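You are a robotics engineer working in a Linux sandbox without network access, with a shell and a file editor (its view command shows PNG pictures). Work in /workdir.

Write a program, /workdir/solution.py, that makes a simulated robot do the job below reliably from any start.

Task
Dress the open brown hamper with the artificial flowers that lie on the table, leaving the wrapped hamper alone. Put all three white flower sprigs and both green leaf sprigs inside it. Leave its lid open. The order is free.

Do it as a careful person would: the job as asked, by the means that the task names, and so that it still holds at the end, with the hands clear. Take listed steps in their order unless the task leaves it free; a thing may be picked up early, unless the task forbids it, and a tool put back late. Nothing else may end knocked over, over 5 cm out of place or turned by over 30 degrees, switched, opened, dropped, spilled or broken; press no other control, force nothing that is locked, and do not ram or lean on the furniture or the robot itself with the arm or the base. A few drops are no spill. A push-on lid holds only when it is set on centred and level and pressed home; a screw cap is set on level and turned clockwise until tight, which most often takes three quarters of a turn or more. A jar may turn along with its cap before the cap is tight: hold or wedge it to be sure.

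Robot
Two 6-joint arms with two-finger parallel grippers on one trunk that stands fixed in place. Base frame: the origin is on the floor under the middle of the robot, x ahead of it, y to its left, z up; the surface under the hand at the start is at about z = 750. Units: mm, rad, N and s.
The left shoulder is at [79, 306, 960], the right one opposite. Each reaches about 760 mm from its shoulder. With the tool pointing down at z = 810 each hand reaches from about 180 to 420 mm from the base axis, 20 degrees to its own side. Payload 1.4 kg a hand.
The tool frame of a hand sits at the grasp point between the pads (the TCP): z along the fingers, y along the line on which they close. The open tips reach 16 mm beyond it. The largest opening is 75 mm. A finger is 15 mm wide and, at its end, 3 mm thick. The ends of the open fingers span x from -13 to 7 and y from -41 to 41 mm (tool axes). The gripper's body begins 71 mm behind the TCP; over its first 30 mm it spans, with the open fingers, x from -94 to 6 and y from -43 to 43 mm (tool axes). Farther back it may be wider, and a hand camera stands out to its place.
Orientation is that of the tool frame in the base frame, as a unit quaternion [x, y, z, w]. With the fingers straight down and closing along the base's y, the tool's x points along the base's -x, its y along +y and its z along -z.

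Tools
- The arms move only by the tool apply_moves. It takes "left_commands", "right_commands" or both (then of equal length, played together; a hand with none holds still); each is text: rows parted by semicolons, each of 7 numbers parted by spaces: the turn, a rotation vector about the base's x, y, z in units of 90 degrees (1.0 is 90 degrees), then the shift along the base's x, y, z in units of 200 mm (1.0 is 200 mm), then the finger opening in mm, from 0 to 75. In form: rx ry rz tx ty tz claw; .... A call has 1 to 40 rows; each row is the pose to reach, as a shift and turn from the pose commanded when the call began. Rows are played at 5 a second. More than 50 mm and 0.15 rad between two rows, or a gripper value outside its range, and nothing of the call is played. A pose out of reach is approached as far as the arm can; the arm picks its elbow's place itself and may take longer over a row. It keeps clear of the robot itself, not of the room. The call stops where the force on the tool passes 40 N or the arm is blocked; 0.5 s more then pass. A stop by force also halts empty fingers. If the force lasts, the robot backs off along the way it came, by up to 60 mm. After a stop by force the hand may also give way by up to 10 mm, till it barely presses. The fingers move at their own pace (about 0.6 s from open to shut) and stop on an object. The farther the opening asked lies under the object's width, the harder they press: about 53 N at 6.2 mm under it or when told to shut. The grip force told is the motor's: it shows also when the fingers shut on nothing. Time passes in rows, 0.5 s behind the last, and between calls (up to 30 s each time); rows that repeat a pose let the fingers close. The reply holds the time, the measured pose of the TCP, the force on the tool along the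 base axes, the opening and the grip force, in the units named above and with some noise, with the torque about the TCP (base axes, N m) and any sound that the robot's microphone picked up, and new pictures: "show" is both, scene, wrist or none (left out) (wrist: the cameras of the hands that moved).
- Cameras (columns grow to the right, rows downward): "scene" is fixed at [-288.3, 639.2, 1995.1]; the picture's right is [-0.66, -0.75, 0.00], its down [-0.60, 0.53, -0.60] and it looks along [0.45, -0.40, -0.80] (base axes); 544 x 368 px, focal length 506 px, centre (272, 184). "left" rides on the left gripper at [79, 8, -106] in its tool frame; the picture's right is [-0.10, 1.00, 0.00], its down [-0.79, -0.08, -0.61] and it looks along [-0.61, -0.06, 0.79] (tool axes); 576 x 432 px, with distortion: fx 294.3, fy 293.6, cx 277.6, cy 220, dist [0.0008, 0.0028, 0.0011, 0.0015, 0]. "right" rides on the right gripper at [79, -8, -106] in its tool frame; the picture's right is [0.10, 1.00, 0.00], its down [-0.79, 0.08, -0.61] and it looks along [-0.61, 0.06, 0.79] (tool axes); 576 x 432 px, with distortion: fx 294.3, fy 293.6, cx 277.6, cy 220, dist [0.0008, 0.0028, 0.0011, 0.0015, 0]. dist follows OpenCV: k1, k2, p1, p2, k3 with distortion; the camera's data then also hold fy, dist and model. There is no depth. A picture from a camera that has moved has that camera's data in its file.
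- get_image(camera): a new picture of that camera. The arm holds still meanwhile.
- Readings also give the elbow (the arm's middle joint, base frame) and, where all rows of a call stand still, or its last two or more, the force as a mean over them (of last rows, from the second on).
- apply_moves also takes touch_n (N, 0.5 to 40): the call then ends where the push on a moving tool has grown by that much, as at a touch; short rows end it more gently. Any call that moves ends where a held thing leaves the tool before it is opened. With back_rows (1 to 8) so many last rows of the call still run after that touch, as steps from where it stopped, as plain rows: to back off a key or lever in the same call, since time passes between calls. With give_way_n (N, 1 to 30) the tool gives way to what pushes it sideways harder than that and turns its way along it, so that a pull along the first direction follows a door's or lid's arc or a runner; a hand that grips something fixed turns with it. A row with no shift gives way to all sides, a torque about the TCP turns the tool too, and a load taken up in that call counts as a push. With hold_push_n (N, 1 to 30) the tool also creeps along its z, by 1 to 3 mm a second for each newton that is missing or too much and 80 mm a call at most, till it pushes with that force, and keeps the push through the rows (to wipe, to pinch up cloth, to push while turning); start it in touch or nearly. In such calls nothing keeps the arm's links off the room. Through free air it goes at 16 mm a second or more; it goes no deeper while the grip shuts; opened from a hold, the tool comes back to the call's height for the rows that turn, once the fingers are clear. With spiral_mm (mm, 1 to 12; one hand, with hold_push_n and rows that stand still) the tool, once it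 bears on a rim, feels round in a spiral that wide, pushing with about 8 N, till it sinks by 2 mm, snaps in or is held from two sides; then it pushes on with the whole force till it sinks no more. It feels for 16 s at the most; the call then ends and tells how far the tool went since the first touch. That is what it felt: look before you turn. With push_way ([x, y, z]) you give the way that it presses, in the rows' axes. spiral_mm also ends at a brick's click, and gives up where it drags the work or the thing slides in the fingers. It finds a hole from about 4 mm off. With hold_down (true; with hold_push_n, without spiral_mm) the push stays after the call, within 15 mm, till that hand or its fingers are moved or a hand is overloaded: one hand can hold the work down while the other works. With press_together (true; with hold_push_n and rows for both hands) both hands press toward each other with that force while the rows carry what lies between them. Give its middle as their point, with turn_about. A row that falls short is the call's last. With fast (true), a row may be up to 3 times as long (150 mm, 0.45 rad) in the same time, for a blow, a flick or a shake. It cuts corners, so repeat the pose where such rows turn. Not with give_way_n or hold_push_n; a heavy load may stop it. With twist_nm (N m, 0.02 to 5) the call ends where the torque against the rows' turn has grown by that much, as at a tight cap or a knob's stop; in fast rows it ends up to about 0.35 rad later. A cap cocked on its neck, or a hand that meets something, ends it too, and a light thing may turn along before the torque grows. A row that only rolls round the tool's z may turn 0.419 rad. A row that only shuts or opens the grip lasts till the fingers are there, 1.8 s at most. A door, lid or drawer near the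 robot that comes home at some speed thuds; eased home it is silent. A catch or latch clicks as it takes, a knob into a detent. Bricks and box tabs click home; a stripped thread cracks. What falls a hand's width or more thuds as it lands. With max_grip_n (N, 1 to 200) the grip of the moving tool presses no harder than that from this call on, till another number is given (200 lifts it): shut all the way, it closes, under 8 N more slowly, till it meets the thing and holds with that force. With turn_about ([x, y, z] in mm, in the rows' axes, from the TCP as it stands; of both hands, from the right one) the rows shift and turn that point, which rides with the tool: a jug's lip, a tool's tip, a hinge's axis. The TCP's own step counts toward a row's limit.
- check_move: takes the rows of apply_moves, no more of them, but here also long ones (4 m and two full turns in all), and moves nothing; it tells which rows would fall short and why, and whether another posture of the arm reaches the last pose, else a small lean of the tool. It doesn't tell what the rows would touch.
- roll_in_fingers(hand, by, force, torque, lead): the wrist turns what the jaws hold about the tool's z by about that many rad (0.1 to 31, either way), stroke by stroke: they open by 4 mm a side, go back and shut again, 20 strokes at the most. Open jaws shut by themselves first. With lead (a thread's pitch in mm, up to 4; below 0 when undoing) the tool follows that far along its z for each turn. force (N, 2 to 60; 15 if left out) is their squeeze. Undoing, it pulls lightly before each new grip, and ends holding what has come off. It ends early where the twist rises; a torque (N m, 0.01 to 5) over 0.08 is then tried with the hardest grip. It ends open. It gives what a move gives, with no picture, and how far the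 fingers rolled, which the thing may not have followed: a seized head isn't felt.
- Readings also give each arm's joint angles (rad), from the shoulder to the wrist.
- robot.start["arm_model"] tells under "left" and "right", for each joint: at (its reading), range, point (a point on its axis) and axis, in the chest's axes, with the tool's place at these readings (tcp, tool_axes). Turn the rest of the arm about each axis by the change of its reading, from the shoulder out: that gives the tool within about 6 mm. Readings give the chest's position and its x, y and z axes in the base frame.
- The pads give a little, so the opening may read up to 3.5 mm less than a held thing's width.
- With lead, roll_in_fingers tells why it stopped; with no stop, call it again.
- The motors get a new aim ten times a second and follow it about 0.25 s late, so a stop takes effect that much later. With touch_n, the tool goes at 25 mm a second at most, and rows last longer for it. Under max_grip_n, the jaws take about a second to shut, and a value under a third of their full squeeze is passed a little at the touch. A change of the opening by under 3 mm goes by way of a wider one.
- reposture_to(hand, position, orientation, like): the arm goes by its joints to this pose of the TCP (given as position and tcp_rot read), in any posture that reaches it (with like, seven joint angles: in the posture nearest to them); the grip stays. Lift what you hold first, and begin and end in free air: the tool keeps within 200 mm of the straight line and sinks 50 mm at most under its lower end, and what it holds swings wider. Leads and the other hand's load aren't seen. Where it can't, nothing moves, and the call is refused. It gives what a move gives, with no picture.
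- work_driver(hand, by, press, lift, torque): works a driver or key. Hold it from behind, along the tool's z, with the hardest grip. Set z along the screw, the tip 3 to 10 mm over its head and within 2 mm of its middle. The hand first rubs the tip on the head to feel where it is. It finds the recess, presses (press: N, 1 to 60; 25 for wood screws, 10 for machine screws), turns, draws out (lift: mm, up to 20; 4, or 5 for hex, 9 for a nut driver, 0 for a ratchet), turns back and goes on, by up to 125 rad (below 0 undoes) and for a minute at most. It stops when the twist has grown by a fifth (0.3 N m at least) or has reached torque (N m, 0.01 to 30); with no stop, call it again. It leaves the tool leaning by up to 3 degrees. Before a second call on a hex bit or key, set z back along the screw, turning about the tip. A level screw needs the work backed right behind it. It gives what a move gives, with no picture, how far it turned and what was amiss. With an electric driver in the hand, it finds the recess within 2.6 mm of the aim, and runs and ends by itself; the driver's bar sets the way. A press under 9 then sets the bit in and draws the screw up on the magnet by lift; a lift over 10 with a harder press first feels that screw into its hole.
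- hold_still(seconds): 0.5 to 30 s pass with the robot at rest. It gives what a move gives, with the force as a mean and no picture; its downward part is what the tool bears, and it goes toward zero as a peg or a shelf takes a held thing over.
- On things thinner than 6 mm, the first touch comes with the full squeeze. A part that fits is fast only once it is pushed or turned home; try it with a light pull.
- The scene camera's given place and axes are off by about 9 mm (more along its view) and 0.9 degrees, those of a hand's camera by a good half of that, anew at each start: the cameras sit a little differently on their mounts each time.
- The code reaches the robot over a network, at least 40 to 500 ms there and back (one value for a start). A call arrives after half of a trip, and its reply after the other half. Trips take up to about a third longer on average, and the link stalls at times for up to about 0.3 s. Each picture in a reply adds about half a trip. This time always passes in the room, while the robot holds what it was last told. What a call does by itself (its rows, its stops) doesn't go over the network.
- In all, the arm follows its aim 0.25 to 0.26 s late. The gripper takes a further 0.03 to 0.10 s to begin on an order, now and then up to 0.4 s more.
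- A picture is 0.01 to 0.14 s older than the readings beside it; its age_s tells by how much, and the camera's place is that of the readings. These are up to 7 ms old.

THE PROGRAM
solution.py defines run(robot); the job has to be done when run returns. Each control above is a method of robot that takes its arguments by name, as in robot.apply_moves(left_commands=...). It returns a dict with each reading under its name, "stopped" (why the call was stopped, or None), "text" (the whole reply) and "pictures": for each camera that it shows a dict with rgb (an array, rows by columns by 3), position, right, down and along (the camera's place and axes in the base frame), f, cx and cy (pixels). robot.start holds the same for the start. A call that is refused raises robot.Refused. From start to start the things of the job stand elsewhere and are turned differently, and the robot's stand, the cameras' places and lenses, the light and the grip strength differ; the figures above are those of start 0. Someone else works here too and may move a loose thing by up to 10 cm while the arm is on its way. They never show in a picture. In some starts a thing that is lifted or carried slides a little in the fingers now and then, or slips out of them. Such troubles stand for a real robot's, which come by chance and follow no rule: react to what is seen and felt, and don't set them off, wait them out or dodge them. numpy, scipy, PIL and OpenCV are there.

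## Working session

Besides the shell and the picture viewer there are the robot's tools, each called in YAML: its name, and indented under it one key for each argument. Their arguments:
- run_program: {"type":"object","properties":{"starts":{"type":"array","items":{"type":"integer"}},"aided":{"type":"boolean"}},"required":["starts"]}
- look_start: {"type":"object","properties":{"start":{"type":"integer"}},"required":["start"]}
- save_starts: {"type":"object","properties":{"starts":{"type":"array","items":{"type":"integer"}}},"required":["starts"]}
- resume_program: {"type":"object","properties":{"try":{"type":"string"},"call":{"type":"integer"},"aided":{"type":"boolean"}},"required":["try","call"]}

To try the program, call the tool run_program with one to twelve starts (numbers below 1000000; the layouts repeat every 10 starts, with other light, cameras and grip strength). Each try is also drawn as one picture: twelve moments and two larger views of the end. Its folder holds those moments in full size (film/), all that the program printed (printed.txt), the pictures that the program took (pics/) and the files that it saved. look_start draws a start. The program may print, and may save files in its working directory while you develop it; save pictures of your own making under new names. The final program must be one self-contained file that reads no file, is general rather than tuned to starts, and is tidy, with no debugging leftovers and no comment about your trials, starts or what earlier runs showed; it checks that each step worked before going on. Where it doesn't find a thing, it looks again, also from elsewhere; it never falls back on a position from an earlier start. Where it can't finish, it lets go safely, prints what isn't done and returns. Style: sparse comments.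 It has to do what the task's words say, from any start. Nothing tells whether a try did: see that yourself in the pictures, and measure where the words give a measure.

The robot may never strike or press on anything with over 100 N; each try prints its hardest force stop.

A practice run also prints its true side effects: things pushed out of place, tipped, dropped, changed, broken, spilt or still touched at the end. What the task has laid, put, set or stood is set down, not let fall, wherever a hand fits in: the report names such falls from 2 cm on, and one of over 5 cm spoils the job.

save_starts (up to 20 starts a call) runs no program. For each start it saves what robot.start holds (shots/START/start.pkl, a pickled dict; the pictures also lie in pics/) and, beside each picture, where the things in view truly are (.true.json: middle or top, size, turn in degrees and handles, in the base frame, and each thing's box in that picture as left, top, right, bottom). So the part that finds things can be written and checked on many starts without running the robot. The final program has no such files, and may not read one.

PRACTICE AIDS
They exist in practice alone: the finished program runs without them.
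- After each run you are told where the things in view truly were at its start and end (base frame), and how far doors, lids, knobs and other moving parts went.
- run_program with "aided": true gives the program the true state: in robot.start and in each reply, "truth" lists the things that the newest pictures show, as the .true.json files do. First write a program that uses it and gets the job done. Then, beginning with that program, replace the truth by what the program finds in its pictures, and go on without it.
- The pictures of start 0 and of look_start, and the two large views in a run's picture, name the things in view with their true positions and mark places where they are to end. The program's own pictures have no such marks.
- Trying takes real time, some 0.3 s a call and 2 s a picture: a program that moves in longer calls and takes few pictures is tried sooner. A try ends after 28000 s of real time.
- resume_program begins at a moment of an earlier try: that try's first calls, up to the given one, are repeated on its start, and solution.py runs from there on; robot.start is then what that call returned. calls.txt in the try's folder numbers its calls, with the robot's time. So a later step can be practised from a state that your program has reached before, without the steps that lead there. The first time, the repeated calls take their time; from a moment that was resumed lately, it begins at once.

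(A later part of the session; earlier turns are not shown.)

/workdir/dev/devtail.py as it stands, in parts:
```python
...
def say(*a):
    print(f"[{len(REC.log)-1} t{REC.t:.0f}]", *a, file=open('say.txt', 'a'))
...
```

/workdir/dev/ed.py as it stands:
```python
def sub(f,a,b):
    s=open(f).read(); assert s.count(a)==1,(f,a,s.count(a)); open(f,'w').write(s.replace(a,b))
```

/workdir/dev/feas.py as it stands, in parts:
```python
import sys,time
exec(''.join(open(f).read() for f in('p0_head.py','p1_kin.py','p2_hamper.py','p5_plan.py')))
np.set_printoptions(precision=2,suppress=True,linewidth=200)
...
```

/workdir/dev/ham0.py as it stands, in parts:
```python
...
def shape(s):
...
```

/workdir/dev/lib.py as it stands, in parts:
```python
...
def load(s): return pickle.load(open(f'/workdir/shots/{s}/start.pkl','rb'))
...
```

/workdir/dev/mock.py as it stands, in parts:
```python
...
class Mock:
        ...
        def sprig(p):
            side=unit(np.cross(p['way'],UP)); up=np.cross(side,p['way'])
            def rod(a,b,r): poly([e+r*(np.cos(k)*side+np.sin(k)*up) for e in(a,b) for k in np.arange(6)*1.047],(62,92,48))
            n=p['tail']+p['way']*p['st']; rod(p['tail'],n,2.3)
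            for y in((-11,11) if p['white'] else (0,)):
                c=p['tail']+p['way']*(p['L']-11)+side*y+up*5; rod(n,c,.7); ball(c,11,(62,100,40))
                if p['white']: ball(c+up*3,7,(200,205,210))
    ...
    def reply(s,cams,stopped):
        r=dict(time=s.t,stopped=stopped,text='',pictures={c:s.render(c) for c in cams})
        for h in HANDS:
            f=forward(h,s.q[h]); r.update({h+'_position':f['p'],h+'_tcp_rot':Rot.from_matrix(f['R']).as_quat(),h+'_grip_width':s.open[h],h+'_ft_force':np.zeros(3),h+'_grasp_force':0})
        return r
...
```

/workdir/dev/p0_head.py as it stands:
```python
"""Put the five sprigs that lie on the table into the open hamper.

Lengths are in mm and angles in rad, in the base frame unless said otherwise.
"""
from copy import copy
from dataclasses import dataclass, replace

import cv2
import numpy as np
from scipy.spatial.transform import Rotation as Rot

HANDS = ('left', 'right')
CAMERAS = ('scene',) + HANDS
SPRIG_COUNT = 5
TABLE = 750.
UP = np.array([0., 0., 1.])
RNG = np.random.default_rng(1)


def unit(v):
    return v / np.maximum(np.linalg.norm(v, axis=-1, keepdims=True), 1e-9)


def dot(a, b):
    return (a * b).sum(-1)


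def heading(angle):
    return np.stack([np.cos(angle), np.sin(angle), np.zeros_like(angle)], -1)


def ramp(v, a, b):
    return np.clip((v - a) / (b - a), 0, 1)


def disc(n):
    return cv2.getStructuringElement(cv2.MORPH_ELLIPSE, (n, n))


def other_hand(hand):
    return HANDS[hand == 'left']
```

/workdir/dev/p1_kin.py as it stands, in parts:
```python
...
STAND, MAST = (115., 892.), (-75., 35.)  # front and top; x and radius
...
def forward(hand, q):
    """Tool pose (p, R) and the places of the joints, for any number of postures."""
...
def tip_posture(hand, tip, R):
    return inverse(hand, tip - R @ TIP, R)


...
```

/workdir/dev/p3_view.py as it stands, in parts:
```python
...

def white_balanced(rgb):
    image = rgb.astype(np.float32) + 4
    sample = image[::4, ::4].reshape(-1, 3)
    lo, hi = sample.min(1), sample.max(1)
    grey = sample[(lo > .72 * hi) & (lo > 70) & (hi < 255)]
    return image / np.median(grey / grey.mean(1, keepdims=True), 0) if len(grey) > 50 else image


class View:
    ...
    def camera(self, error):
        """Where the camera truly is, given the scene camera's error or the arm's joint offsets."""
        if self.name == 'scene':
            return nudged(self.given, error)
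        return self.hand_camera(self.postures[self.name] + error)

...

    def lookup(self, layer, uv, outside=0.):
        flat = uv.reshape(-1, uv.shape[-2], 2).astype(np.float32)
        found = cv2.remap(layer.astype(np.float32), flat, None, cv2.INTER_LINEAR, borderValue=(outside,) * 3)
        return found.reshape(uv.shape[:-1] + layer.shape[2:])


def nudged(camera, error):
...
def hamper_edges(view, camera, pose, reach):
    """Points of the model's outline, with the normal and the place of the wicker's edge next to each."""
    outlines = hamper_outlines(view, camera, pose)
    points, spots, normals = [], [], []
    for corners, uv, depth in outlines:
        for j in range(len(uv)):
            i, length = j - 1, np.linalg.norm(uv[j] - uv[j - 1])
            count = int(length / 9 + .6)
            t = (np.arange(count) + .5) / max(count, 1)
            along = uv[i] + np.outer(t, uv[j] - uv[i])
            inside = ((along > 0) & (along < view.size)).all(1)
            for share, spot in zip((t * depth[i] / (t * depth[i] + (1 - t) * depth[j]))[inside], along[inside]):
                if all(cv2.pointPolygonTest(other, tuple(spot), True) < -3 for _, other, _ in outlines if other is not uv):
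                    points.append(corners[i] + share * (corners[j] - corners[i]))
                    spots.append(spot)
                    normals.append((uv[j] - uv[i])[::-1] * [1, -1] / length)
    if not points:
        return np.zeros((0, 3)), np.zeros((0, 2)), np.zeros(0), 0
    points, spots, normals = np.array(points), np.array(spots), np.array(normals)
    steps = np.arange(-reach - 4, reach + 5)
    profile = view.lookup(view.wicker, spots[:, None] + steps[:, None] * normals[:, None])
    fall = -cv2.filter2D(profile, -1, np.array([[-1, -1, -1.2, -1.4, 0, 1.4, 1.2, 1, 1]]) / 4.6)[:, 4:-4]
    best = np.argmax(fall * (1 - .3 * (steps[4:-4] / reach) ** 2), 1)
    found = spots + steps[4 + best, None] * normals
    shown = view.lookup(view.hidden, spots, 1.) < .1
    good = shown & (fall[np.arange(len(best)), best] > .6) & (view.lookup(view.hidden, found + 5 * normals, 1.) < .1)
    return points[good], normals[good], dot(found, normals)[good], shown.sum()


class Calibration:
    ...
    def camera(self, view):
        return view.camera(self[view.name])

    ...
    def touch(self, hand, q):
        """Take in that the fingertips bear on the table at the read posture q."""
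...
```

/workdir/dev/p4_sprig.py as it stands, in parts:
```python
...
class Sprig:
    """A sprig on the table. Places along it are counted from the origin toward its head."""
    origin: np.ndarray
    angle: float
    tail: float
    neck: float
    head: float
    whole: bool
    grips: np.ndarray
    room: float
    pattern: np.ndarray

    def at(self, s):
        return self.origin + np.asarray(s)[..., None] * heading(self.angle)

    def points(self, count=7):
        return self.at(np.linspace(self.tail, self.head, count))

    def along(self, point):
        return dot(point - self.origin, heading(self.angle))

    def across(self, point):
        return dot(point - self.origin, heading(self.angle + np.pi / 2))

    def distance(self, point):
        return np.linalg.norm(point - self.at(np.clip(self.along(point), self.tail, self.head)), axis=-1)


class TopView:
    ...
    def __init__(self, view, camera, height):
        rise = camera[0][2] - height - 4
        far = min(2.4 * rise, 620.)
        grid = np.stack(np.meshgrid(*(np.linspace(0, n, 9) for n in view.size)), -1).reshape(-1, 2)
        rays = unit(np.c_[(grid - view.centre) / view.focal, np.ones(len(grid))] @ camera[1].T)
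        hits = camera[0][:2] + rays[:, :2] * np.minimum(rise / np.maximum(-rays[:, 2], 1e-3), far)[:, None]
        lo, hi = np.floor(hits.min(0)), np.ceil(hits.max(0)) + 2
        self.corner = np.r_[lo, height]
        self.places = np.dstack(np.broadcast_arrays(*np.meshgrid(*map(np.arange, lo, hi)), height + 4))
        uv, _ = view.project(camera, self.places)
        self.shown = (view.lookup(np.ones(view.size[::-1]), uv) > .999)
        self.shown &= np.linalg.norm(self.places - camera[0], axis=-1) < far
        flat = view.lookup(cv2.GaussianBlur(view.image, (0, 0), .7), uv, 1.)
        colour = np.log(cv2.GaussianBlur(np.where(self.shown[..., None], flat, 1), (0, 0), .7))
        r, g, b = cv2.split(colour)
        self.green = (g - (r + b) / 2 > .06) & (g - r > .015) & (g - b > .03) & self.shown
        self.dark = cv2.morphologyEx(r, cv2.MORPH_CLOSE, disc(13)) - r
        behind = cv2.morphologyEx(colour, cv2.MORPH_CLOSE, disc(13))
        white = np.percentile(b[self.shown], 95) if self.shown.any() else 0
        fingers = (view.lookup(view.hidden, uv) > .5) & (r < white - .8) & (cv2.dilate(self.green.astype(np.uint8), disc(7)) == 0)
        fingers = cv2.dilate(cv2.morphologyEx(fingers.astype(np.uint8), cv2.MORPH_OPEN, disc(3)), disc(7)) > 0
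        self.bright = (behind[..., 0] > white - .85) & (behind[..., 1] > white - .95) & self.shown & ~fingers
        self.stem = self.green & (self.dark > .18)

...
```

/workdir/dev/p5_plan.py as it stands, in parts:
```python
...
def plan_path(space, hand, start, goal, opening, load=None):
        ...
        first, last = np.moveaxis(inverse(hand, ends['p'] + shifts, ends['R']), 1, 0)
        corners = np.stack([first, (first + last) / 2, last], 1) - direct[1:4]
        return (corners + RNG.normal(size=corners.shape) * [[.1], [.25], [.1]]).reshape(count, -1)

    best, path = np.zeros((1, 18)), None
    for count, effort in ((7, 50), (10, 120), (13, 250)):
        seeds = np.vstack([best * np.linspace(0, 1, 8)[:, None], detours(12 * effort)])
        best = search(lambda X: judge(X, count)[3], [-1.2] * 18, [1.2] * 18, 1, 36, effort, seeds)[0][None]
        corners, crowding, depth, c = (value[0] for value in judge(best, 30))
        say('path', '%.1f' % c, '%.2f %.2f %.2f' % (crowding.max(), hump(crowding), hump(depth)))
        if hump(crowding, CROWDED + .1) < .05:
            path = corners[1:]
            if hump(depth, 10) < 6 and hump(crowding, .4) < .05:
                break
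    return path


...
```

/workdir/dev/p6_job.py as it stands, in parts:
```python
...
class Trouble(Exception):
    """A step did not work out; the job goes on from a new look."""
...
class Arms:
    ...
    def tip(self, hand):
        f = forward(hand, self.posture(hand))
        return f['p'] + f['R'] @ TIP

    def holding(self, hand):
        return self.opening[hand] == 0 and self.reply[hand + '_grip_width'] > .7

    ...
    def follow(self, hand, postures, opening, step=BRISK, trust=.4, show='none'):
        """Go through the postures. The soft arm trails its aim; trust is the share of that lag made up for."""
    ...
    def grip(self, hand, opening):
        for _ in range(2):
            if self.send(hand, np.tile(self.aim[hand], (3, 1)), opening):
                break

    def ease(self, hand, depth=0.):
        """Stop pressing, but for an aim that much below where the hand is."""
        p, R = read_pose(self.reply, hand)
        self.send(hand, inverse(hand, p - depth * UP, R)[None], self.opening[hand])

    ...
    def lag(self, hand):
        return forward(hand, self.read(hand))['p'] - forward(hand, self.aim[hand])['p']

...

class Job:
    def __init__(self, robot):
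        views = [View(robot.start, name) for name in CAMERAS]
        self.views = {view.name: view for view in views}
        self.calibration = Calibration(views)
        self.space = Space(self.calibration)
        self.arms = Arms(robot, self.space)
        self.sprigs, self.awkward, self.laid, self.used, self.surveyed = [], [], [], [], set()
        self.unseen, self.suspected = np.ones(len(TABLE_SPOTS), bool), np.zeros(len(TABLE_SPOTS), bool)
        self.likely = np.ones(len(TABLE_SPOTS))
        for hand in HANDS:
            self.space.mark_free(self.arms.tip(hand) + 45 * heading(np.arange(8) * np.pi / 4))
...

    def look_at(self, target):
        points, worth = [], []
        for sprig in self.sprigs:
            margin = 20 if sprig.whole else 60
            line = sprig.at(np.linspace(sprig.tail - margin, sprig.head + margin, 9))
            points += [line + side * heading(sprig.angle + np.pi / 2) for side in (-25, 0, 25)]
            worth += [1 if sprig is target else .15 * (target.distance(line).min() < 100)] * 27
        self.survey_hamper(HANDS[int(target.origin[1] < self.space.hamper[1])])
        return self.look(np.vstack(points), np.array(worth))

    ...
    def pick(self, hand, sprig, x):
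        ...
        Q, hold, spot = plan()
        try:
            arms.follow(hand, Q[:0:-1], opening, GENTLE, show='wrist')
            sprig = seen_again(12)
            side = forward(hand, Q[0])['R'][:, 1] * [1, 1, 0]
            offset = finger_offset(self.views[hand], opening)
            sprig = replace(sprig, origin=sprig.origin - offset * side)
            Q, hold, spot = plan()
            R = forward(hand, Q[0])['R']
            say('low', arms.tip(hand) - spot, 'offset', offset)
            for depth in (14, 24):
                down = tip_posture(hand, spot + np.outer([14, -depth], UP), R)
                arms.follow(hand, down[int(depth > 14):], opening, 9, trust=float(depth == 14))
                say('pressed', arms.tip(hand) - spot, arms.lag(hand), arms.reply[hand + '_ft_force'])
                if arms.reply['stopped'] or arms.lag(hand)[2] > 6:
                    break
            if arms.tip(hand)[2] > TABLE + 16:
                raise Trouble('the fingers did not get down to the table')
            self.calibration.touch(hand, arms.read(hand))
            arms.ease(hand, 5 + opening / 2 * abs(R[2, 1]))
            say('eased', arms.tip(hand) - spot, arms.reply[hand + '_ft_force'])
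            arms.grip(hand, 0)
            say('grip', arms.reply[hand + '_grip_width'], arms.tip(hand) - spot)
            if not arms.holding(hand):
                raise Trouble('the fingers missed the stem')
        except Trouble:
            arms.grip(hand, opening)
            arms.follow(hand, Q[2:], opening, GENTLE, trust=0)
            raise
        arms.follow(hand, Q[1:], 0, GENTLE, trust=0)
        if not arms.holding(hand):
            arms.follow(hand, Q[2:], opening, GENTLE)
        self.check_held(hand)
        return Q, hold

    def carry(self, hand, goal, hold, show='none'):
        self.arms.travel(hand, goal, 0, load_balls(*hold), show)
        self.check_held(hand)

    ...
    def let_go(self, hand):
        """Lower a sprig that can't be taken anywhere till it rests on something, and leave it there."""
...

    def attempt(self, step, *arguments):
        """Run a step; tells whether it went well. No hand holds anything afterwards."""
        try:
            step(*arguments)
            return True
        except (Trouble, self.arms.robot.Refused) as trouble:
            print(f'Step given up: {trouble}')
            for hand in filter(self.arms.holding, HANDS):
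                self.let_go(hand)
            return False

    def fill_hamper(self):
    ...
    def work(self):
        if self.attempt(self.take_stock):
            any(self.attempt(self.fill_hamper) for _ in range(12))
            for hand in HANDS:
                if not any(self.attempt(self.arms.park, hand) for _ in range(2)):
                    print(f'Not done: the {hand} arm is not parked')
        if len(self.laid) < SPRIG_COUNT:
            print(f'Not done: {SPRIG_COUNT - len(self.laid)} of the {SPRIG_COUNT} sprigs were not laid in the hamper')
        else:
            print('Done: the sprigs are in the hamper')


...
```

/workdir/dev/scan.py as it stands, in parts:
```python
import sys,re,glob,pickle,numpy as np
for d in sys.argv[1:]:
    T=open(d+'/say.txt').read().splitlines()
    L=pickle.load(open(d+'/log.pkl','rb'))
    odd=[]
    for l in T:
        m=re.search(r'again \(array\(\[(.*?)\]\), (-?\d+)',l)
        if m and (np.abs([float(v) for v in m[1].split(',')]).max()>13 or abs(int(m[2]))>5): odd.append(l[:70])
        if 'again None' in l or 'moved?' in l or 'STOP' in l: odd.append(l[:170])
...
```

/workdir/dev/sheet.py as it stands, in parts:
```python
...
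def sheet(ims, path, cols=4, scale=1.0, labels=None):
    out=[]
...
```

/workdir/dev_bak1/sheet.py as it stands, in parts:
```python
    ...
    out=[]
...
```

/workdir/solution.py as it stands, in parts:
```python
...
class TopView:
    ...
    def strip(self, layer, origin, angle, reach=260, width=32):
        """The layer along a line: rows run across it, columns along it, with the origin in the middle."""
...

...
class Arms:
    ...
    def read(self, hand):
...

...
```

run_program:
  starts: [123,140,118,13,105,106]

```text
start 123: the program ran to its end; ended at 364 s after 91 calls; force stops 0; side effects: none; picture: runs/012_start123/film.png
truly, at the start (base frame, mm): white flower sprig middle [428.0, 450.0, 757.0], turned 48.0 degrees; brown hamper middle [453.0, 121.0, 812.0], turned 93.0 degrees; white flower sprig middle [450.0, 402.0, 755.0], turned -90.0 degrees; white flower sprig middle [390.0, -202.0, 757.0], turned -3.0 degrees; leaf sprig middle [406.0, -100.0, 755.0], turned -90.0 degrees; leaf sprig middle [469.0, -239.0, 756.0], turned 4.0 degrees; tea tin lid middle [545.0, -420.0, 857.0], turned -90.0 degrees; tea tin middle [545.0, -420.0, 806.0], turned -90.0 degrees; lid middle [545.0, -505.0, 849.0], turned -90.0 degrees; large brocade gift tub middle [654.0, -258.0, 900.0], turned 7.0 degrees; orange marmalade jar middle [545.0, -505.0, 801.0], turned -90.0 degrees; lemon tart box middle [653.0, -204.0, 887.0], turned 5.0 degrees; sponge middle [570.0, 610.0, 766.0]; brown hamper lid middle [460.0, -13.0, 971.0], turned to 110.0 degrees (shut 0.0, open 110.0); prayer mat case middle [655.0, -111.0, 954.0], turned 21.0 degrees; small brocade gift tub middle [734.0, -266.0, 908.0], turned 8.0 degrees
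truly, at the end (base frame, mm): white flower sprig middle [452.0, 117.0, 769.0], turned 86.0 degrees; brown hamper middle [453.0, 121.0, 812.0], turned 93.0 degrees; white flower sprig middle [482.0, 92.0, 762.0], turned -102.0 degrees; white flower sprig middle [489.0, 122.0, 776.0], turned -113.0 degrees; leaf sprig middle [492.0, 144.0, 762.0], turned -57.0 degrees; tea tin lid middle [545.0, -420.0, 857.0], turned -90.0 degrees; lid middle [545.0, -505.0, 849.0], turned -90.0 degrees; lid middle [545.0, -590.0, 842.0], turned -90.0 degrees; tea tin middle [545.0, -420.0, 806.0], turned -90.0 degrees; orange marmalade jar middle [545.0, -505.0, 801.0], turned -90.0 degrees; honey jar middle [545.0, -590.0, 798.0], turned -90.0 degrees
truly, parts that move: brown hamper lid turns from 0 (shut) to 110 (open) degrees: 110 at the start, 110 to 110 on the way, 110 at the end; packed hamper lid turns from 0 (shut) to 110 (open) degrees: 109.5 at the start, 109.5 to 109.5 on the way, 109.5 at the end; spray bottle trigger turns from 0 (shut) to 20 (open) degrees: -0 at the start, -0 to -0 on the way, -0 at the end
Done: the sprigs are in the hamper

start 140: the program ran to its end; ended at 286 s after 82 calls; force stops 0; side effects: none; picture: runs/012_start140/film.png
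truly, at the start (base frame, mm): white flower sprig middle [378.0, 400.0, 757.0], turned 48.0 degrees; brown hamper middle [304.0, 102.0, 812.0], turned -169.0 degrees; white flower sprig middle [400.0, 352.0, 755.0], turned -90.0 degrees; white flower sprig middle [340.0, -252.0, 757.0], turned -3.0 degrees; leaf sprig middle [356.0, -150.0, 755.0], turned -90.0 degrees; leaf sprig middle [419.0, -289.0, 756.0], turned 4.0 degrees; tea tin lid middle [495.0, -470.0, 857.0], turned -90.0 degrees; large brocade gift tub middle [604.0, -308.0, 900.0], turned 7.0 degrees; lemon tart box middle [603.0, -254.0, 887.0], turned 5.0 degrees; tea tin middle [495.0, -470.0, 806.0], turned -90.0 degrees; tape dispenser middle [595.0, 325.0, 895.0], turned -90.0 degrees; sponge middle [520.0, 560.0, 766.0]; prayer mat case middle [605.0, -161.0, 954.0], turned 21.0 degrees; glue stick middle [600.0, 390.0, 1009.0], turned -90.0 degrees; small brocade gift tub middle [684.0, -316.0, 908.0], turned 8.0 degrees; orange marmalade jar middle [495.0, -555.0, 801.0], turned -90.0 degrees
truly, at the end (base frame, mm): white flower sprig middle [317.0, 123.0, 772.0], turned 168.0 degrees; brown hamper middle [304.0, 102.0, 812.0], turned -169.0 degrees; white flower sprig middle [285.0, 71.0, 762.0], turned 174.0 degrees; white flower sprig middle [275.0, 103.0, 768.0], turned 161.0 degrees; leaf sprig middle [305.0, 134.0, 772.0], turned 15.0 degrees; leaf sprig middle [339.0, 128.0, 763.0], turned -145.0 degrees; tea tin lid middle [495.0, -470.0, 857.0], turned -90.0 degrees; lid middle [495.0, -555.0, 849.0], turned -90.0 degrees; tea tin middle [495.0, -470.0, 806.0], turned -90.0 degrees; orange marmalade jar middle [495.0, -555.0, 801.0], turned -90.0 degrees; lid middle [495.0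, -640.0, 842.0], turned -90.0 degrees; honey jar middle [495.0, -640.0, 798.0], turned -90.0 degrees; brown hamper lid middle [436.0, 127.0, 971.0], turned to 110.0 degrees (shut 0.0, open 110.0); glue stick middle [600.0, 390.0, 1009.0], turned -90.0 degrees; large brocade gift tub middle [604.0, -308.0, 900.0], turned 7.0 degrees
truly, parts that move: brown hamper lid turns from 0 (shut) to 110 (open) degrees: 110 at the start, 110 to 110 on the way, 110 at the end; packed hamper lid turns from 0 (shut) to 110 (open) degrees: 109.5 at the start, 109.5 to 109.5 on the way, 109.5 at the end
Done: the sprigs are in the hamper

start 118: the program ran to its end; ended at 340 s after 86 calls; force stops 0; side effects: none; picture: runs/012_start118/film.png
truly, at the start (base frame, mm): white flower sprig middle [428.0, 400.0, 757.0], turned 48.0 degrees; brown hamper middle [391.0, 136.0, 812.0], turned -161.0 degrees; white flower sprig middle [450.0, 352.0, 755.0], turned -90.0 degrees; white flower sprig middle [390.0, -252.0, 757.0], turned -3.0 degrees; leaf sprig middle [406.0, -150.0, 755.0], turned -90.0 degrees; leaf sprig middle [469.0, -289.0, 756.0], turned 4.0 degrees; tea tin lid middle [545.0, -470.0, 857.0], turned -90.0 degrees; tea tin middle [545.0, -470.0, 806.0], turned -90.0 degrees; large brocade gift tub middle [654.0, -308.0, 900.0], turned 7.0 degrees; lemon tart box middle [653.0, -254.0, 887.0], turned 5.0 degrees; sponge middle [570.0, 560.0, 766.0]; prayer mat case middle [655.0, -161.0, 954.0], turned 21.0 degrees; lid middle [545.0, -555.0, 849.0], turned -90.0 degrees; orange marmalade jar middle [545.0, -555.0, 801.0], turned -90.0 degrees; small brocade gift tub middle [734.0, -316.0, 908.0], turned 8.0 degrees; shrink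 film middle [726.0, -211.0, 903.0]
truly, at the end (base frame, mm): white flower sprig middle [379.0, 114.0, 764.0], turned 53.0 degrees; brown hamper middle [391.0, 136.0, 812.0], turned -161.0 degrees; white flower sprig middle [419.0, 132.0, 768.0], turned 176.0 degrees; white flower sprig middle [416.0, 153.0, 764.0], turned -160.0 degrees; tea tin lid middle [545.0, -470.0, 857.0], turned -90.0 degrees; lid middle [545.0, -555.0, 849.0], turned -90.0 degrees; tea tin middle [545.0, -470.0, 806.0], turned -90.0 degrees; orange marmalade jar middle [545.0, -555.0, 801.0], turned -90.0 degrees; lid middle [545.0, -640.0, 842.0], turned -90.0 degrees; brown hamper lid middle [518.0, 180.0, 971.0], turned to 110.0 degrees (shut 0.0, open 110.0)
truly, parts that move: packed hamper lid turns from 0 (shut) to 110 (open) degrees: 109.5 at the start, 109.5 to 109.5 on the way, 109.5 at the end; brown hamper lid turns from 0 (shut) to 110 (open) degrees: 110 at the start, 110 to 110 on the way, 110 at the end; spray bottle trigger turns from 0 (shut) to 20 (open) degrees: -0 at the start, -0 to -0 on the way, -0 at the end
Done: the sprigs are in the hamper

start 13: the program ran to its end; ended at 361 s after 95 calls; force stops 0; side effects: none; picture: runs/012_start13/film.png
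truly, at the start (base frame, mm): white flower sprig middle [428.0, 450.0, 757.0], turned 48.0 degrees; brown hamper middle [453.0, 121.0, 812.0], turned 93.0 degrees; white flower sprig middle [450.0, 402.0, 755.0], turned -90.0 degrees; white flower sprig middle [390.0, -202.0, 757.0], turned -3.0 degrees; leaf sprig middle [406.0, -100.0, 755.0], turned -90.0 degrees; leaf sprig middle [469.0, -239.0, 756.0], turned 4.0 degrees; tea tin lid middle [545.0, -420.0, 857.0], turned -90.0 degrees; tea tin middle [545.0, -420.0, 806.0], turned -90.0 degrees; lid middle [545.0, -505.0, 849.0], turned -90.0 degrees; large brocade gift tub middle [654.0, -258.0, 900.0], turned 7.0 degrees; orange marmalade jar middle [545.0, -505.0, 801.0], turned -90.0 degrees; lemon tart box middle [653.0, -204.0, 887.0], turned 5.0 degrees; sponge middle [570.0, 610.0, 766.0]; brown hamper lid middle [460.0, -13.0, 971.0], turned to 110.0 degrees (shut 0.0, open 110.0); prayer mat case middle [655.0, -111.0, 954.0], turned 21.0 degrees; lid middle [545.0, -590.0, 842.0], turned -90.0 degrees
truly, at the end (base frame, mm): brown hamper middle [453.0, 121.0, 812.0], turned 93.0 degrees; leaf sprig middle [435.0, 159.0, 762.0], turned 72.0 degrees; leaf sprig middle [464.0, 104.0, 771.0], turned -109.0 degrees; tea tin lid middle [545.0, -420.0, 857.0], turned -90.0 degrees; lid middle [545.0, -505.0, 849.0], turned -90.0 degrees; lid middle [545.0, -590.0, 842.0], turned -90.0 degrees; tea tin middle [545.0, -420.0, 806.0], turned -90.0 degrees; orange marmalade jar middle [545.0, -505.0, 801.0], turned -90.0 degrees; honey jar middle [545.0, -590.0, 798.0], turned -90.0 degrees
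truly, parts that move: brown hamper lid turns from 0 (shut) to 110 (open) degrees: 110 at the start, 110 to 110 on the way, 110 at the end; packed hamper lid turns from 0 (shut) to 110 (open) degrees: 109.5 at the start, 109.5 to 109.5 on the way, 109.5 at the end
Done: the sprigs are in the hamper

start 105: the program ran to its end; ended at 283 s after 80 calls; force stops 0; side effects: none; picture: runs/012_start105/film.png
truly, at the start (base frame, mm): white flower sprig middle [528.0, 400.0, 757.0], turned 48.0 degrees; brown hamper middle [467.0, 49.0, 812.0], turned -145.0 degrees; white flower sprig middle [550.0, 352.0, 755.0], turned -90.0 degrees; white flower sprig middle [490.0, -252.0, 757.0], turned -3.0 degrees; leaf sprig middle [506.0, -150.0, 755.0], turned -90.0 degrees; leaf sprig middle [569.0, -289.0, 756.0], turned 4.0 degrees; tea tin lid middle [645.0, -470.0, 857.0], turned -90.0 degrees; tea tin middle [645.0, -470.0, 806.0], turned -90.0 degrees; lid middle [645.0, -555.0, 849.0], turned -90.0 degrees; large brocade gift tub middle [754.0, -308.0, 900.0], turned 7.0 degrees; lemon tart box middle [753.0, -254.0, 887.0], turned 5.0 degrees; sponge middle [670.0, 560.0, 766.0]; orange marmalade jar middle [645.0, -555.0, 801.0], turned -90.0 degrees; prayer mat case middle [755.0, -161.0, 954.0], turned 21.0 degrees; honey jar middle [645.0, -640.0, 798.0], turned -90.0 degrees; shrink film middle [826.0, -211.0, 903.0]
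truly, at the end (base frame, mm): white flower sprig middle [437.0, 29.0, 764.0], turned 36.0 degrees; brown hamper middle [467.0, 49.0, 812.0], turned -145.0 degrees; white flower sprig middle [513.0, 48.0, 766.0], turned -162.0 degrees; white flower sprig middle [475.0, 45.0, 764.0], turned -160.0 degrees; leaf sprig middle [491.0, 64.0, 762.0], turned 41.0 degrees; leaf sprig middle [489.0, 70.0, 769.0], turned -118.0 degrees
truly, parts that move: brown hamper lid turns from 0 (shut) to 110 (open) degrees: 110 at the start, 110 to 110 on the way, 110 at the end; packed hamper lid turns from 0 (shut) to 110 (open) degrees: 109.5 at the start, 109.5 to 109.5 on the way, 109.5 at the end; spray bottle trigger turns from 0 (shut) to 20 (open) degrees: -0 at the start, -0 to -0 on the way, -0 at the end
Done: the sprigs are in the hamper

start 106: the program ran to its end; ended at 289 s after 85 calls; force stops 0; side effects: none; picture: runs/012_start106/film.png
truly, at the start (base frame, mm): white flower sprig middle [528.0, 400.0, 757.0], turned 48.0 degrees; brown hamper middle [453.0, 45.0, 812.0], turned -166.0 degrees; white flower sprig middle [550.0, 352.0, 755.0], turned -90.0 degrees; white flower sprig middle [490.0, -252.0, 757.0], turned -3.0 degrees; leaf sprig middle [506.0, -150.0, 755.0], turned -90.0 degrees; leaf sprig middle [569.0, -289.0, 756.0], turned 4.0 degrees; tea tin lid middle [645.0, -470.0, 857.0], turned -90.0 degrees; tea tin middle [645.0, -470.0, 806.0], turned -90.0 degrees; large brocade gift tub middle [754.0, -308.0, 900.0], turned 7.0 degrees; lid middle [645.0, -555.0, 849.0], turned -90.0 degrees; lemon tart box middle [753.0, -254.0, 887.0], turned 5.0 degrees; sponge middle [670.0, 560.0, 766.0]; orange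 marmalade jar middle [645.0, -555.0, 801.0], turned -90.0 degrees; prayer mat case middle [755.0, -161.0, 954.0], turned 21.0 degrees; brown hamper lid middle [583.0, 78.0, 971.0], turned to 110.0 degrees (shut 0.0, open 110.0); honey jar middle [645.0, -640.0, 798.0], turned -90.0 degrees
truly, at the end (base frame, mm): white flower sprig middle [418.0, 30.0, 764.0], turned 43.0 degrees; brown hamper middle [453.0, 45.0, 812.0], turned -166.0 degrees; white flower sprig middle [463.0, 19.0, 766.0], turned -147.0 degrees; white flower sprig middle [457.0, 34.0, 764.0], turned -157.0 degrees; leaf sprig middle [489.0, 32.0, 762.0], turned -145.0 degrees; leaf sprig middle [499.0, 59.0, 763.0], turned -153.0 degrees
truly, parts that move: brown hamper lid turns from 0 (shut) to 110 (open) degrees: 110 at the start, 110 to 110 on the way, 110 at the end; packed hamper lid turns from 0 (shut) to 110 (open) degrees: 109.5 at the start, 109.5 to 109.5 on the way, 109.5 at the end; spray bottle trigger turns from 0 (shut) to 20 (open) degrees: -0 at the start, -0 to -0 on the way, -0 at the end
Done: the sprigs are in the hamper
```

```bash
cd /workdir/runs; export OMP_NUM_THREADS=1; python3 ../dev/scan.py 012_*; cat > ../dev/ends.py <<'E'
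import sys,pickle,re,numpy as np
sys.path.insert(0,'/workdir/dev')
from sheet import sheet
ims=[];lab=[]
for d in sys.argv[1:]:
    L=pickle.load(open(d+'/log.pkl','rb'))
    idx=[int(re.match(r'\[(\d+)',l)[1]) for l in open(d+'/say.txt') if '] laid' in l]
    for i in idx[-2:]:
        for c,p in L[i][2]['pictures'].items():
            if c!='scene': ims.append(p['rgb']); lab.append(f'{d[4:]} {i}{c[0]}')
sheet(ims,'/workdir/viz/a.png',cols=3 if len(ims)<7 else 4,scale=1 if len(ims)<7 else .8,labels=lab)
E
python3 ../dev/ends.py 012_start123 012_start118 012_start13
```

```text
012_start105 grips [2.5, 2.5, 2.8, 2.5, 2.5] z [7, 4, 6, 1, 9] laid [139, 118, 157, 124, 119] minshare 0.0 F13 pics 49 [] []
012_start106 grips [2.5, 2.5, 2.5, 2.5, 2.5] z [8, 7, 11, 6, 6] laid [137, 113, 170, 138, 134] minshare 0.0 F14 pics 51 [] []
012_start118 grips [2.4, 2.4, 2.4, 2.4, 2.4] z [7, 3, 3, 7, 16] laid [147, 170, 152, 169, 128] minshare 0.0 F14 pics 49 [] []
012_start123 grips [2.8, 2.5, 2.5, 2.8, 2.5] z [3, 3, 4, 18, 16] laid [135, 49, 110, 181, 181] minshare 0.0 F16 pics 47 ['[76 t310] again (array([  7.7, -13.5,   0. ]), 0)'] []
012_start13 grips [2.8, 2.4, 2.8, 2.4, 2.8] z [2, 3, 8, 17, 9] laid [152, 124, 173, 152, 179] minshare 0.0 F15 pics 53 [] []
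012_start140 grips [2.8, 2.5, 2.8, 2.8, 2.8] z [1, 2, 10, 12, 10] laid [133, 112, 144, 171, 145] minshare 0.0 F24 pics 49 [] []
```

View /workdir/viz/a.png

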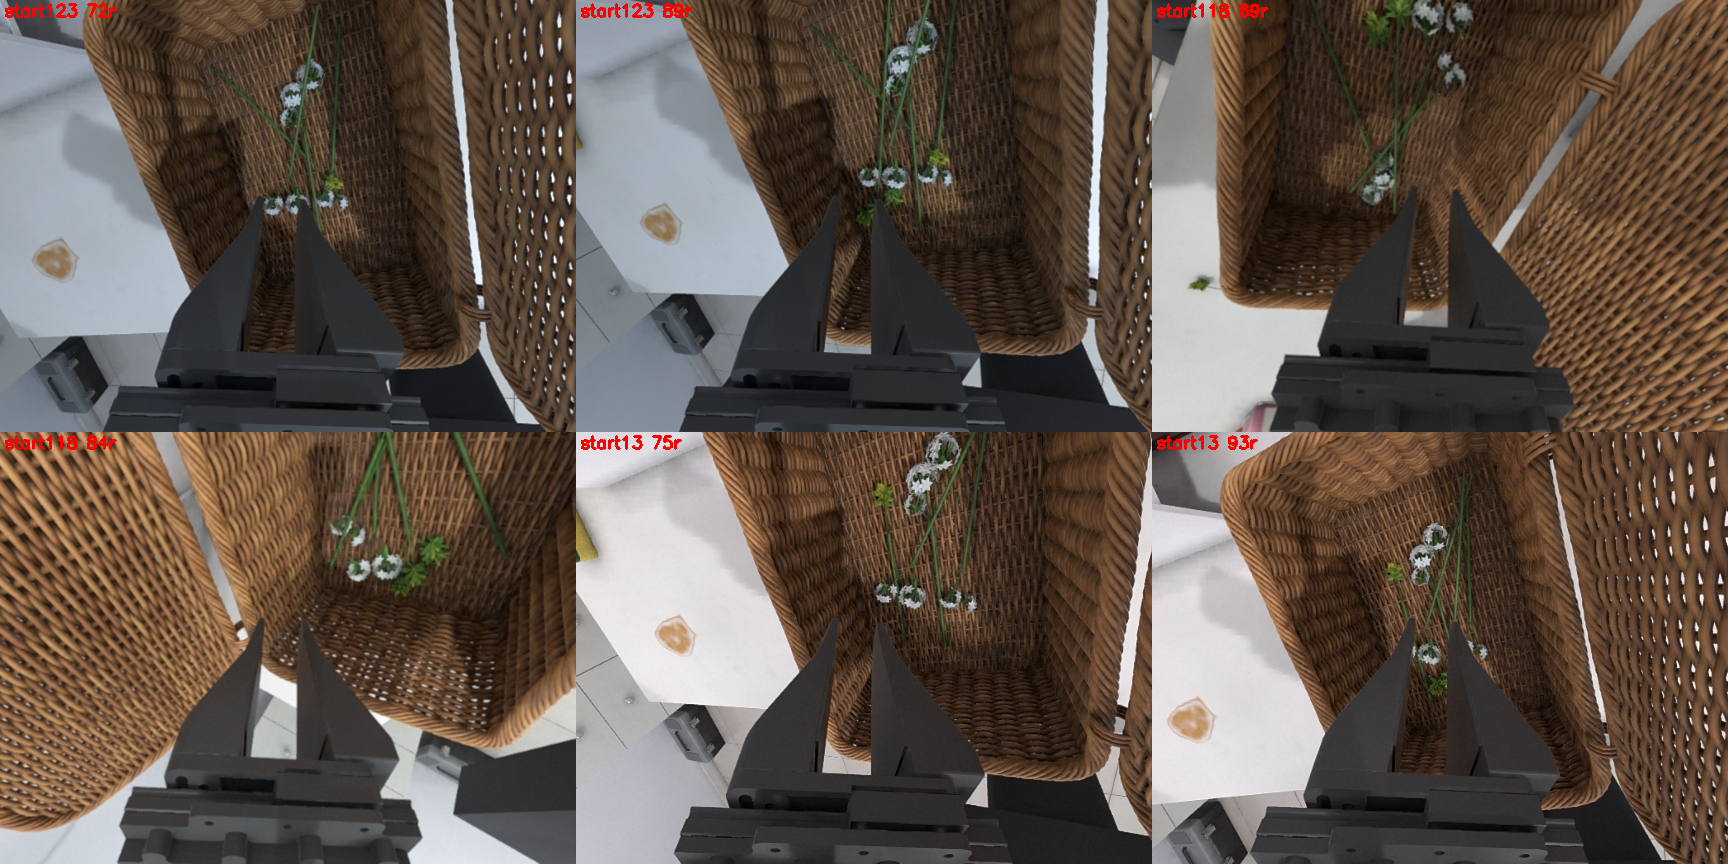

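View /workdir/runs/012_start13/film.png

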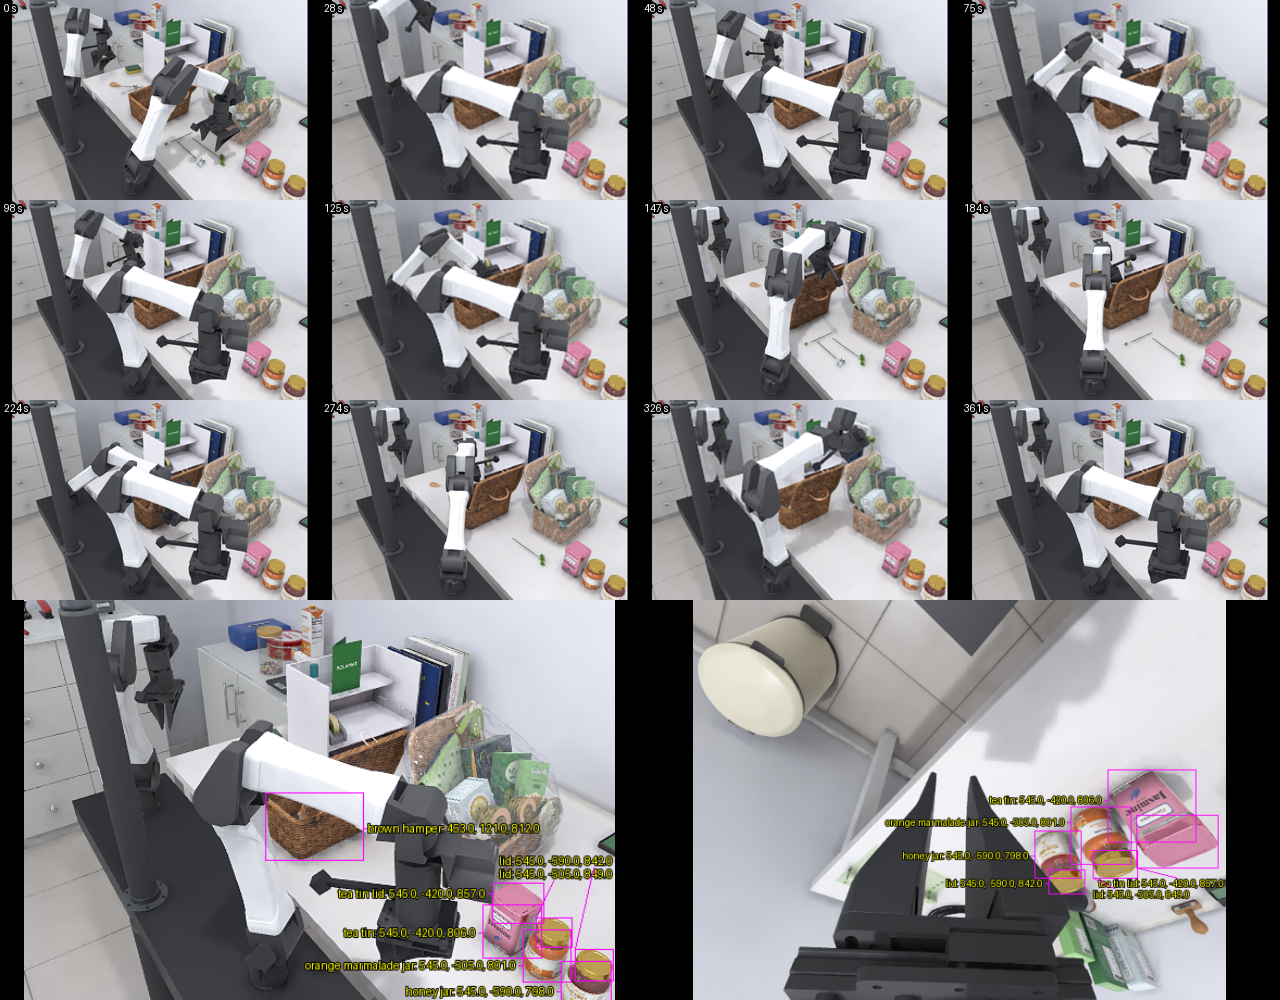

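```bash
cd /workdir/dev; export OMP_NUM_THREADS=1; rm -rf ../dev_bak2; cp -r ../dev ../dev_bak2; cp ../solution.py /tmp/sol_dev_012.py
cat > lint.py <<'E'
import ast,re,glob,collections
src='\n\n\n'.join(open(f).read().strip('\n') for f in sorted(glob.glob('/workdir/dev/p[0-9]_*.py')))+'\n'
src=''.join(l for l in src.splitlines(True) if not l.lstrip().startswith('say('))
t=ast.parse(src); words=collections.Counter(re.findall(r'[A-Za-z_]\w*',src))
print('once:',[n.name for n in ast.walk(t) if isinstance(n,(ast.FunctionDef,ast.ClassDef)) and words[n.name]<2],[w for w,c in words.items() if c==1 and w.isupper() and len(w)>3])
for f in ast.walk(t):
    if isinstance(f,ast.FunctionDef):
        st={n.id for n in ast.walk(f) if isinstance(n,ast.Name) and isinstance(n.ctx,ast.Store)}|{a.arg for a in f.args.args}
        ld={n.id for n in ast.walk(f) if isinstance(n,ast.Name) and isinstance(n.ctx,ast.Load)}
        if st-ld-{'_'}: print('unused in',f.name,st-ld-{'_'})
attrs={n.attr for n in ast.walk(t) if isinstance(n,ast.Attribute) and isinstance(n.ctx,ast.Store)}-{n.attr for n in ast.walk(t) if isinstance(n,ast.Attribute) and isinstance(n.ctx,ast.Load)}
print('attrs',attrs)
for i,l in enumerate(src.splitlines(),1):
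    if len(l)>120: print(i,len(l),l.strip())
print('blank runs',len(re.findall(r'\n{4,}',src)),'lines',src.count('\n'))
E
python3 lint.py; grep -n "\.across\|'fore'\|\['knuckle'\]" p*.py | cut -c1-120
```

```text
once: ['__getitem__'] ['MORPH_ELLIPSE', 'INTER_AREA', 'WARP_INVERSE_MAP']
unused in plan_path {'c'}
unused in lookup {'self'}
attrs set()
143 122 d = np.minimum(np.hypot(np.maximum(x - STAND[0], 0), np.maximum(z - STAND[1], 0)), np.hypot(x - MAST[0], y) - MAST[1])
355 123 if all(cv2.pointPolygonTest(other, tuple(spot), True) < -3 for _, other, _ in outlines if other is not uv):
464 122 *edges, count = hamper_edges(view, camera(x, k), x[:3], reach // 3 + 2 if view.name == 'scene' else reach)
533 130 fingers = (view.lookup(view.hidden, uv) > .5) & (r < white - .8) & (cv2.dilate(self.green.astype(np.uint8), disc(7)) == 0)
661 123 misfit = np.nansum((moved - sprig.pattern) ** 2, (1, 2)) / (np.nansum(moved ** 2 + sprig.pattern ** 2, (1, 2)) + 1)
blank runs 2 lines 1376
p1_kin.py:86:    links = [(f['wrist'], 36), (f['wrist'] + 48 * f['axis'], 39), (f['knuckle'], 38),
p1_kin.py:87:             ((f['wrist'] + f['knuckle']) / 2 + 35 * f['axis'], 36), (f['elbow'], 52)]
p1_kin.py:88:    links += [(f['knuckle'] - d * f['fore'], 31) for d in (45, 85, 125, 165, 210)]
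```

```bash
cd /workdir/dev; export OMP_NUM_THREADS=1; python3 - <<'E'
from ed import sub
import re
for f in ('p1_kin.py','p2_hamper.py'):
    s=open(f).read(); open(f,'w').write(re.sub(r'\n{4,}','\n\n\n',s))
sub('p0_head.py','''Lengths are in mm''','''The hamper's outline in the pictures gives its pose and each arm's joint offsets. A hand camera finds the
sprigs by their stems; each is pinched by the stem, carried on a planned path and laid on the hamper's floor.
Lengths are in mm''')
sub('p1_kin.py','''    d = np.minimum(np.hypot(np.maximum(x - STAND[0], 0), np.maximum(z - STAND[1], 0)), np.hypot(x - MAST[0], y) - MAST[1])
''','''    stand = np.hypot(np.maximum(x - STAND[0], 0), np.maximum(z - STAND[1], 0))
    d = np.minimum(stand, np.hypot(x - MAST[0], y) - MAST[1])
''')
sub('p3_view.py','''    for corners, uv, depth in outlines:
        for j''','''    for corners, uv, depth in outlines:
        others = [other for _, other, _ in outlines if other is not uv]
        for j''')
sub('p3_view.py','< -3 for _, other, _ in outlines if other is not uv):','< -3 for other in others):')
sub('p3_view.py','''                *edges, count = hamper_edges(view, camera(x, k), x[:3], reach // 3 + 2 if view.name == 'scene' else reach)
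''','''                pixels = reach // 3 + 2 if view.name == 'scene' else reach
                *edges, count = hamper_edges(view, camera(x, k), x[:3], pixels)
''')
sub('p3_view.py','''    def lookup(self, layer, uv, outside=0.):
        flat = uv.reshape(-1, uv.shape[-2], 2).astype(np.float32)
        found = cv2.remap(layer.astype(np.float32), flat, None, cv2.INTER_LINEAR, borderValue=(outside,) * 3)
        return found.reshape(uv.shape[:-1] + layer.shape[2:])

''','')
sub('p3_view.py','''def white_balanced(rgb):''','''def lookup(layer, uv, outside=0.):
    flat = uv.reshape(-1, uv.shape[-2], 2).astype(np.float32)
    found = cv2.remap(layer.astype(np.float32), flat, None, cv2.INTER_LINEAR, borderValue=(outside,) * 3)
    return found.reshape(uv.shape[:-1] + layer.shape[2:])


def white_balanced(rgb):''')
for f in ('p3_view.py','p4_sprig.py','p5_plan.py','p6_job.py'):
    s=open(f).read(); open(f,'w').write(re.sub(r'\n{4,}','\n\n\n',s.replace('view.lookup(','lookup(')))
sub('p4_sprig.py','''        fingers = (lookup(view.hidden, uv) > .5) & (r < white - .8) & (cv2.dilate(self.green.astype(np.uint8), disc(7)) == 0)
''','''        near_green = cv2.dilate(self.green.astype(np.uint8), disc(7)) > 0
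        fingers = (lookup(view.hidden, uv) > .5) & (r < white - .8) & ~near_green
''')
sub('p4_sprig.py','(lookup(np.ones(view.size[::-1]), uv) > .999)','lookup(np.ones(view.size[::-1]), uv) > .999')
sub('p4_sprig.py','''        misfit = np.nansum((moved - sprig.pattern) ** 2, (1, 2)) / (np.nansum(moved ** 2 + sprig.pattern ** 2, (1, 2)) + 1)
''','''        amount = np.nansum(moved ** 2 + sprig.pattern ** 2, (1, 2)) + 1
        misfit = np.nansum((moved - sprig.pattern) ** 2, (1, 2)) / amount
''')
sub('p4_sprig.py','''    def across(self, point):
        return dot(point - self.origin, heading(self.angle + np.pi / 2))

''','')
sub('p4_sprig.py','''    """A sprig on the table. Places along it are counted from the origin toward its head."""
''','''    """A sprig on the table. Places along it are counted from the origin toward its head.

    The bare stem runs from tail to neck; at the grips on it, the fingers have that much room on either side.
    """
''')
sub('p5_plan.py','corners, crowding, depth, c = (','corners, crowding, depth, _ = (')
sub('p5_plan.py',"say('path', '%.1f' % c, ","say('path', ")
sub('p6_job.py','''        if self.attempt(self.take_stock):
            any(self.attempt(self.fill_hamper) for _ in range(12))
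            for hand in HANDS:
                if not any(self.attempt(self.arms.park, hand) for _ in range(2)):
                    print(f'Not done: the {hand} arm is not parked')
        if len(self.laid) < SPRIG_COUNT:
            print(f'Not done: {SPRIG_COUNT - len(self.laid)} of the {SPRIG_COUNT} sprigs were not laid in the hamper')
''','''        if self.attempt(1, self.take_stock):
            self.attempt(12, self.fill_hamper)
            for hand in HANDS:
                if not self.attempt(2, self.arms.park, hand):
                    print(f'Not done: the {hand} arm is not parked')
        if len(self.laid) < SPRIG_COUNT:
            print(f'Not done: only {len(self.laid)} of the {SPRIG_COUNT} sprigs are known to be in the hamper')
''')
sub('p6_job.py','''    def attempt(self, step, *arguments):
        """Run a step; tells whether it went well. No hand holds anything afterwards."""
        try:
            step(*arguments)
            return True
        except (Trouble, self.arms.robot.Refused) as trouble:
            print(f'Step given up: {trouble}')
            for hand in filter(self.arms.holding, HANDS):
                self.let_go(hand)
            return False
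''','''    def attempt(self, tries, step, *arguments):
        """Run a step till it goes well, and tell whether it did. No hand holds anything afterwards."""
        for _ in range(tries):
            try:
                step(*arguments)
                return True
            except (Trouble, self.arms.robot.Refused) as trouble:
                print(f'Step given up: {trouble}')
                for hand in filter(self.arms.holding, HANDS):
                    self.let_go(hand)
        return False
''')
sub('p6_job.py','''            R = forward(hand, Q[0])['R']
            say('low', arms.tip(hand) - spot, 'offset', offset)
            for depth in (14, 24):
                down = tip_posture(hand, spot + np.outer([14, -depth], UP), R)
                arms.follow(hand, down[int(depth > 14):], opening, 9, trust=float(depth == 14))
                say('pressed', arms.tip(hand) - spot, arms.lag(hand), arms.reply[hand + '_ft_force'])
                if arms.reply['stopped'] or arms.lag(hand)[2] > 6:
                    break
            if arms.tip(hand)[2] > TABLE + 16:
                raise Trouble('the fingers did not get down to the table')
            self.calibration.touch(hand, arms.read(hand))
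            arms.ease(hand, 5 + opening / 2 * abs(R[2, 1]))
            say('eased', arms.tip(hand) - spot, arms.reply[hand + '_ft_force'])
            arms.grip(hand, 0)
            say('grip', arms.reply[hand + '_grip_width'], arms.tip(hand) - spot)
            if not arms.holding(hand):
                raise Trouble('the fingers missed the stem')
''','''            say('low', arms.tip(hand) - spot, 'offset', offset)
            self.pinch(hand, spot, forward(hand, Q[0])['R'], opening)
''')
sub('p6_job.py','''    def carry(self''','''    def pinch(self, hand, spot, R, opening):
        """Go down till the fingertips bear lightly on the table, and shut them on the stem."""
        arms = self.arms
        for heights, trust in (([14, -14], 1.), ([-24], 0.)):
            arms.follow(hand, tip_posture(hand, spot + np.outer(heights, UP), R), opening, 9, trust)
            say('pressed', arms.tip(hand) - spot, arms.lag(hand), arms.reply[hand + '_ft_force'])
            if arms.reply['stopped'] or arms.lag(hand)[2] > 6:
                break
        if arms.tip(hand)[2] > TABLE + 16:
            raise Trouble('the fingers did not get down to the table')
        self.calibration.touch(hand, arms.read(hand))
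        arms.ease(hand, 5 + opening / 2 * abs(R[2, 1]))
        say('eased', arms.tip(hand) - spot, arms.reply[hand + '_ft_force'])
        arms.grip(hand, 0)
        say('grip', arms.reply[hand + '_grip_width'], arms.tip(hand) - spot)
        if not arms.holding(hand):
            raise Trouble('the fingers missed the stem')

    def carry(self''')
sub('p6_job.py','''class Job:
    def __init__''','''class Job:
    """Keeps the sprigs seen on the table, those laid in the hamper, and the table spots still to be looked at."""

    def __init__''')
sub('p6_job.py','''    def look_at(self, target):
''','''    def look_at(self, target):
        """Look at a sprig and, as far as it goes, at its neighbours."""
''')
E
python3 lint.py; python3 build.py
cat >> ../solution.py <<'E'
_orig=Job.locate_hamper
def _once(self):
    ok=_orig(self); n=getattr(self,'n',0); self.n=n+1
    return ok and n>0
Job.locate_hamper=_once
E
(python3 mock.py 3 7 > /tmp/a0.txt 2>&1 &  python3 mock.py 0 5 > /tmp/a1.txt 2>&1; wait); cat /tmp/a0.txt /tmp/a1.txt | cut -c1-330
```

```text
once: ['__getitem__'] ['MORPH_ELLIPSE', 'INTER_AREA', 'WARP_INVERSE_MAP']
attrs set()
blank runs 0 lines 1387
1430 lines
RESULT 3 3 None 5 t260 calls 83 pics 51 cpu 57 {'joint': 9, 'self': (42, 1), 'hamper': (11, 12), 'organiser': (39, 75), 'wrapped': (33, 26), 'tin': (44, 41), 'jar': (129, 40), 'arms': (246, 19)} falls [7, 8, 5, 1, 6] ['Done: the sprigs are in the hamper']
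RESULT 7 7 None 5 t271 calls 87 pics 49 cpu 73 {'joint': 9, 'self': (24, 38), 'hamper': (9, 30), 'organiser': (24, 45), 'wrapped': (52, 74), 'tin': (42, 75), 'jar': (127, 78), 'arms': (297, 80)} falls [5, 4, 3, 7, 5] ['Done: the sprigs are in the hamper']
RESULT 0 0 None 5 t279 calls 85 pics 51 cpu 48 {'joint': 9, 'self': (40, 68), 'hamper': (16, 33), 'organiser': (23, 2), 'wrapped': (32, 1), 'tin': (43, 74), 'jar': (129, 73), 'arms': (146, 18)} falls [3, 5, 4, 3, 4] ['Done: the sprigs are in the hamper']
RESULT 5 5 None 5 t263 calls 84 pics 53 cpu 49 {'joint': 9, 'self': (41, 80), 'hamper': (12, 5), 'organiser': (44, 71), 'wrapped': (39, 10), 'tin': (43, 38), 'jar': (129, 38), 'arms': (324, 31)} falls [5, 3, 5, 5, 5] ['Done: the sprigs are in the hamper']
```

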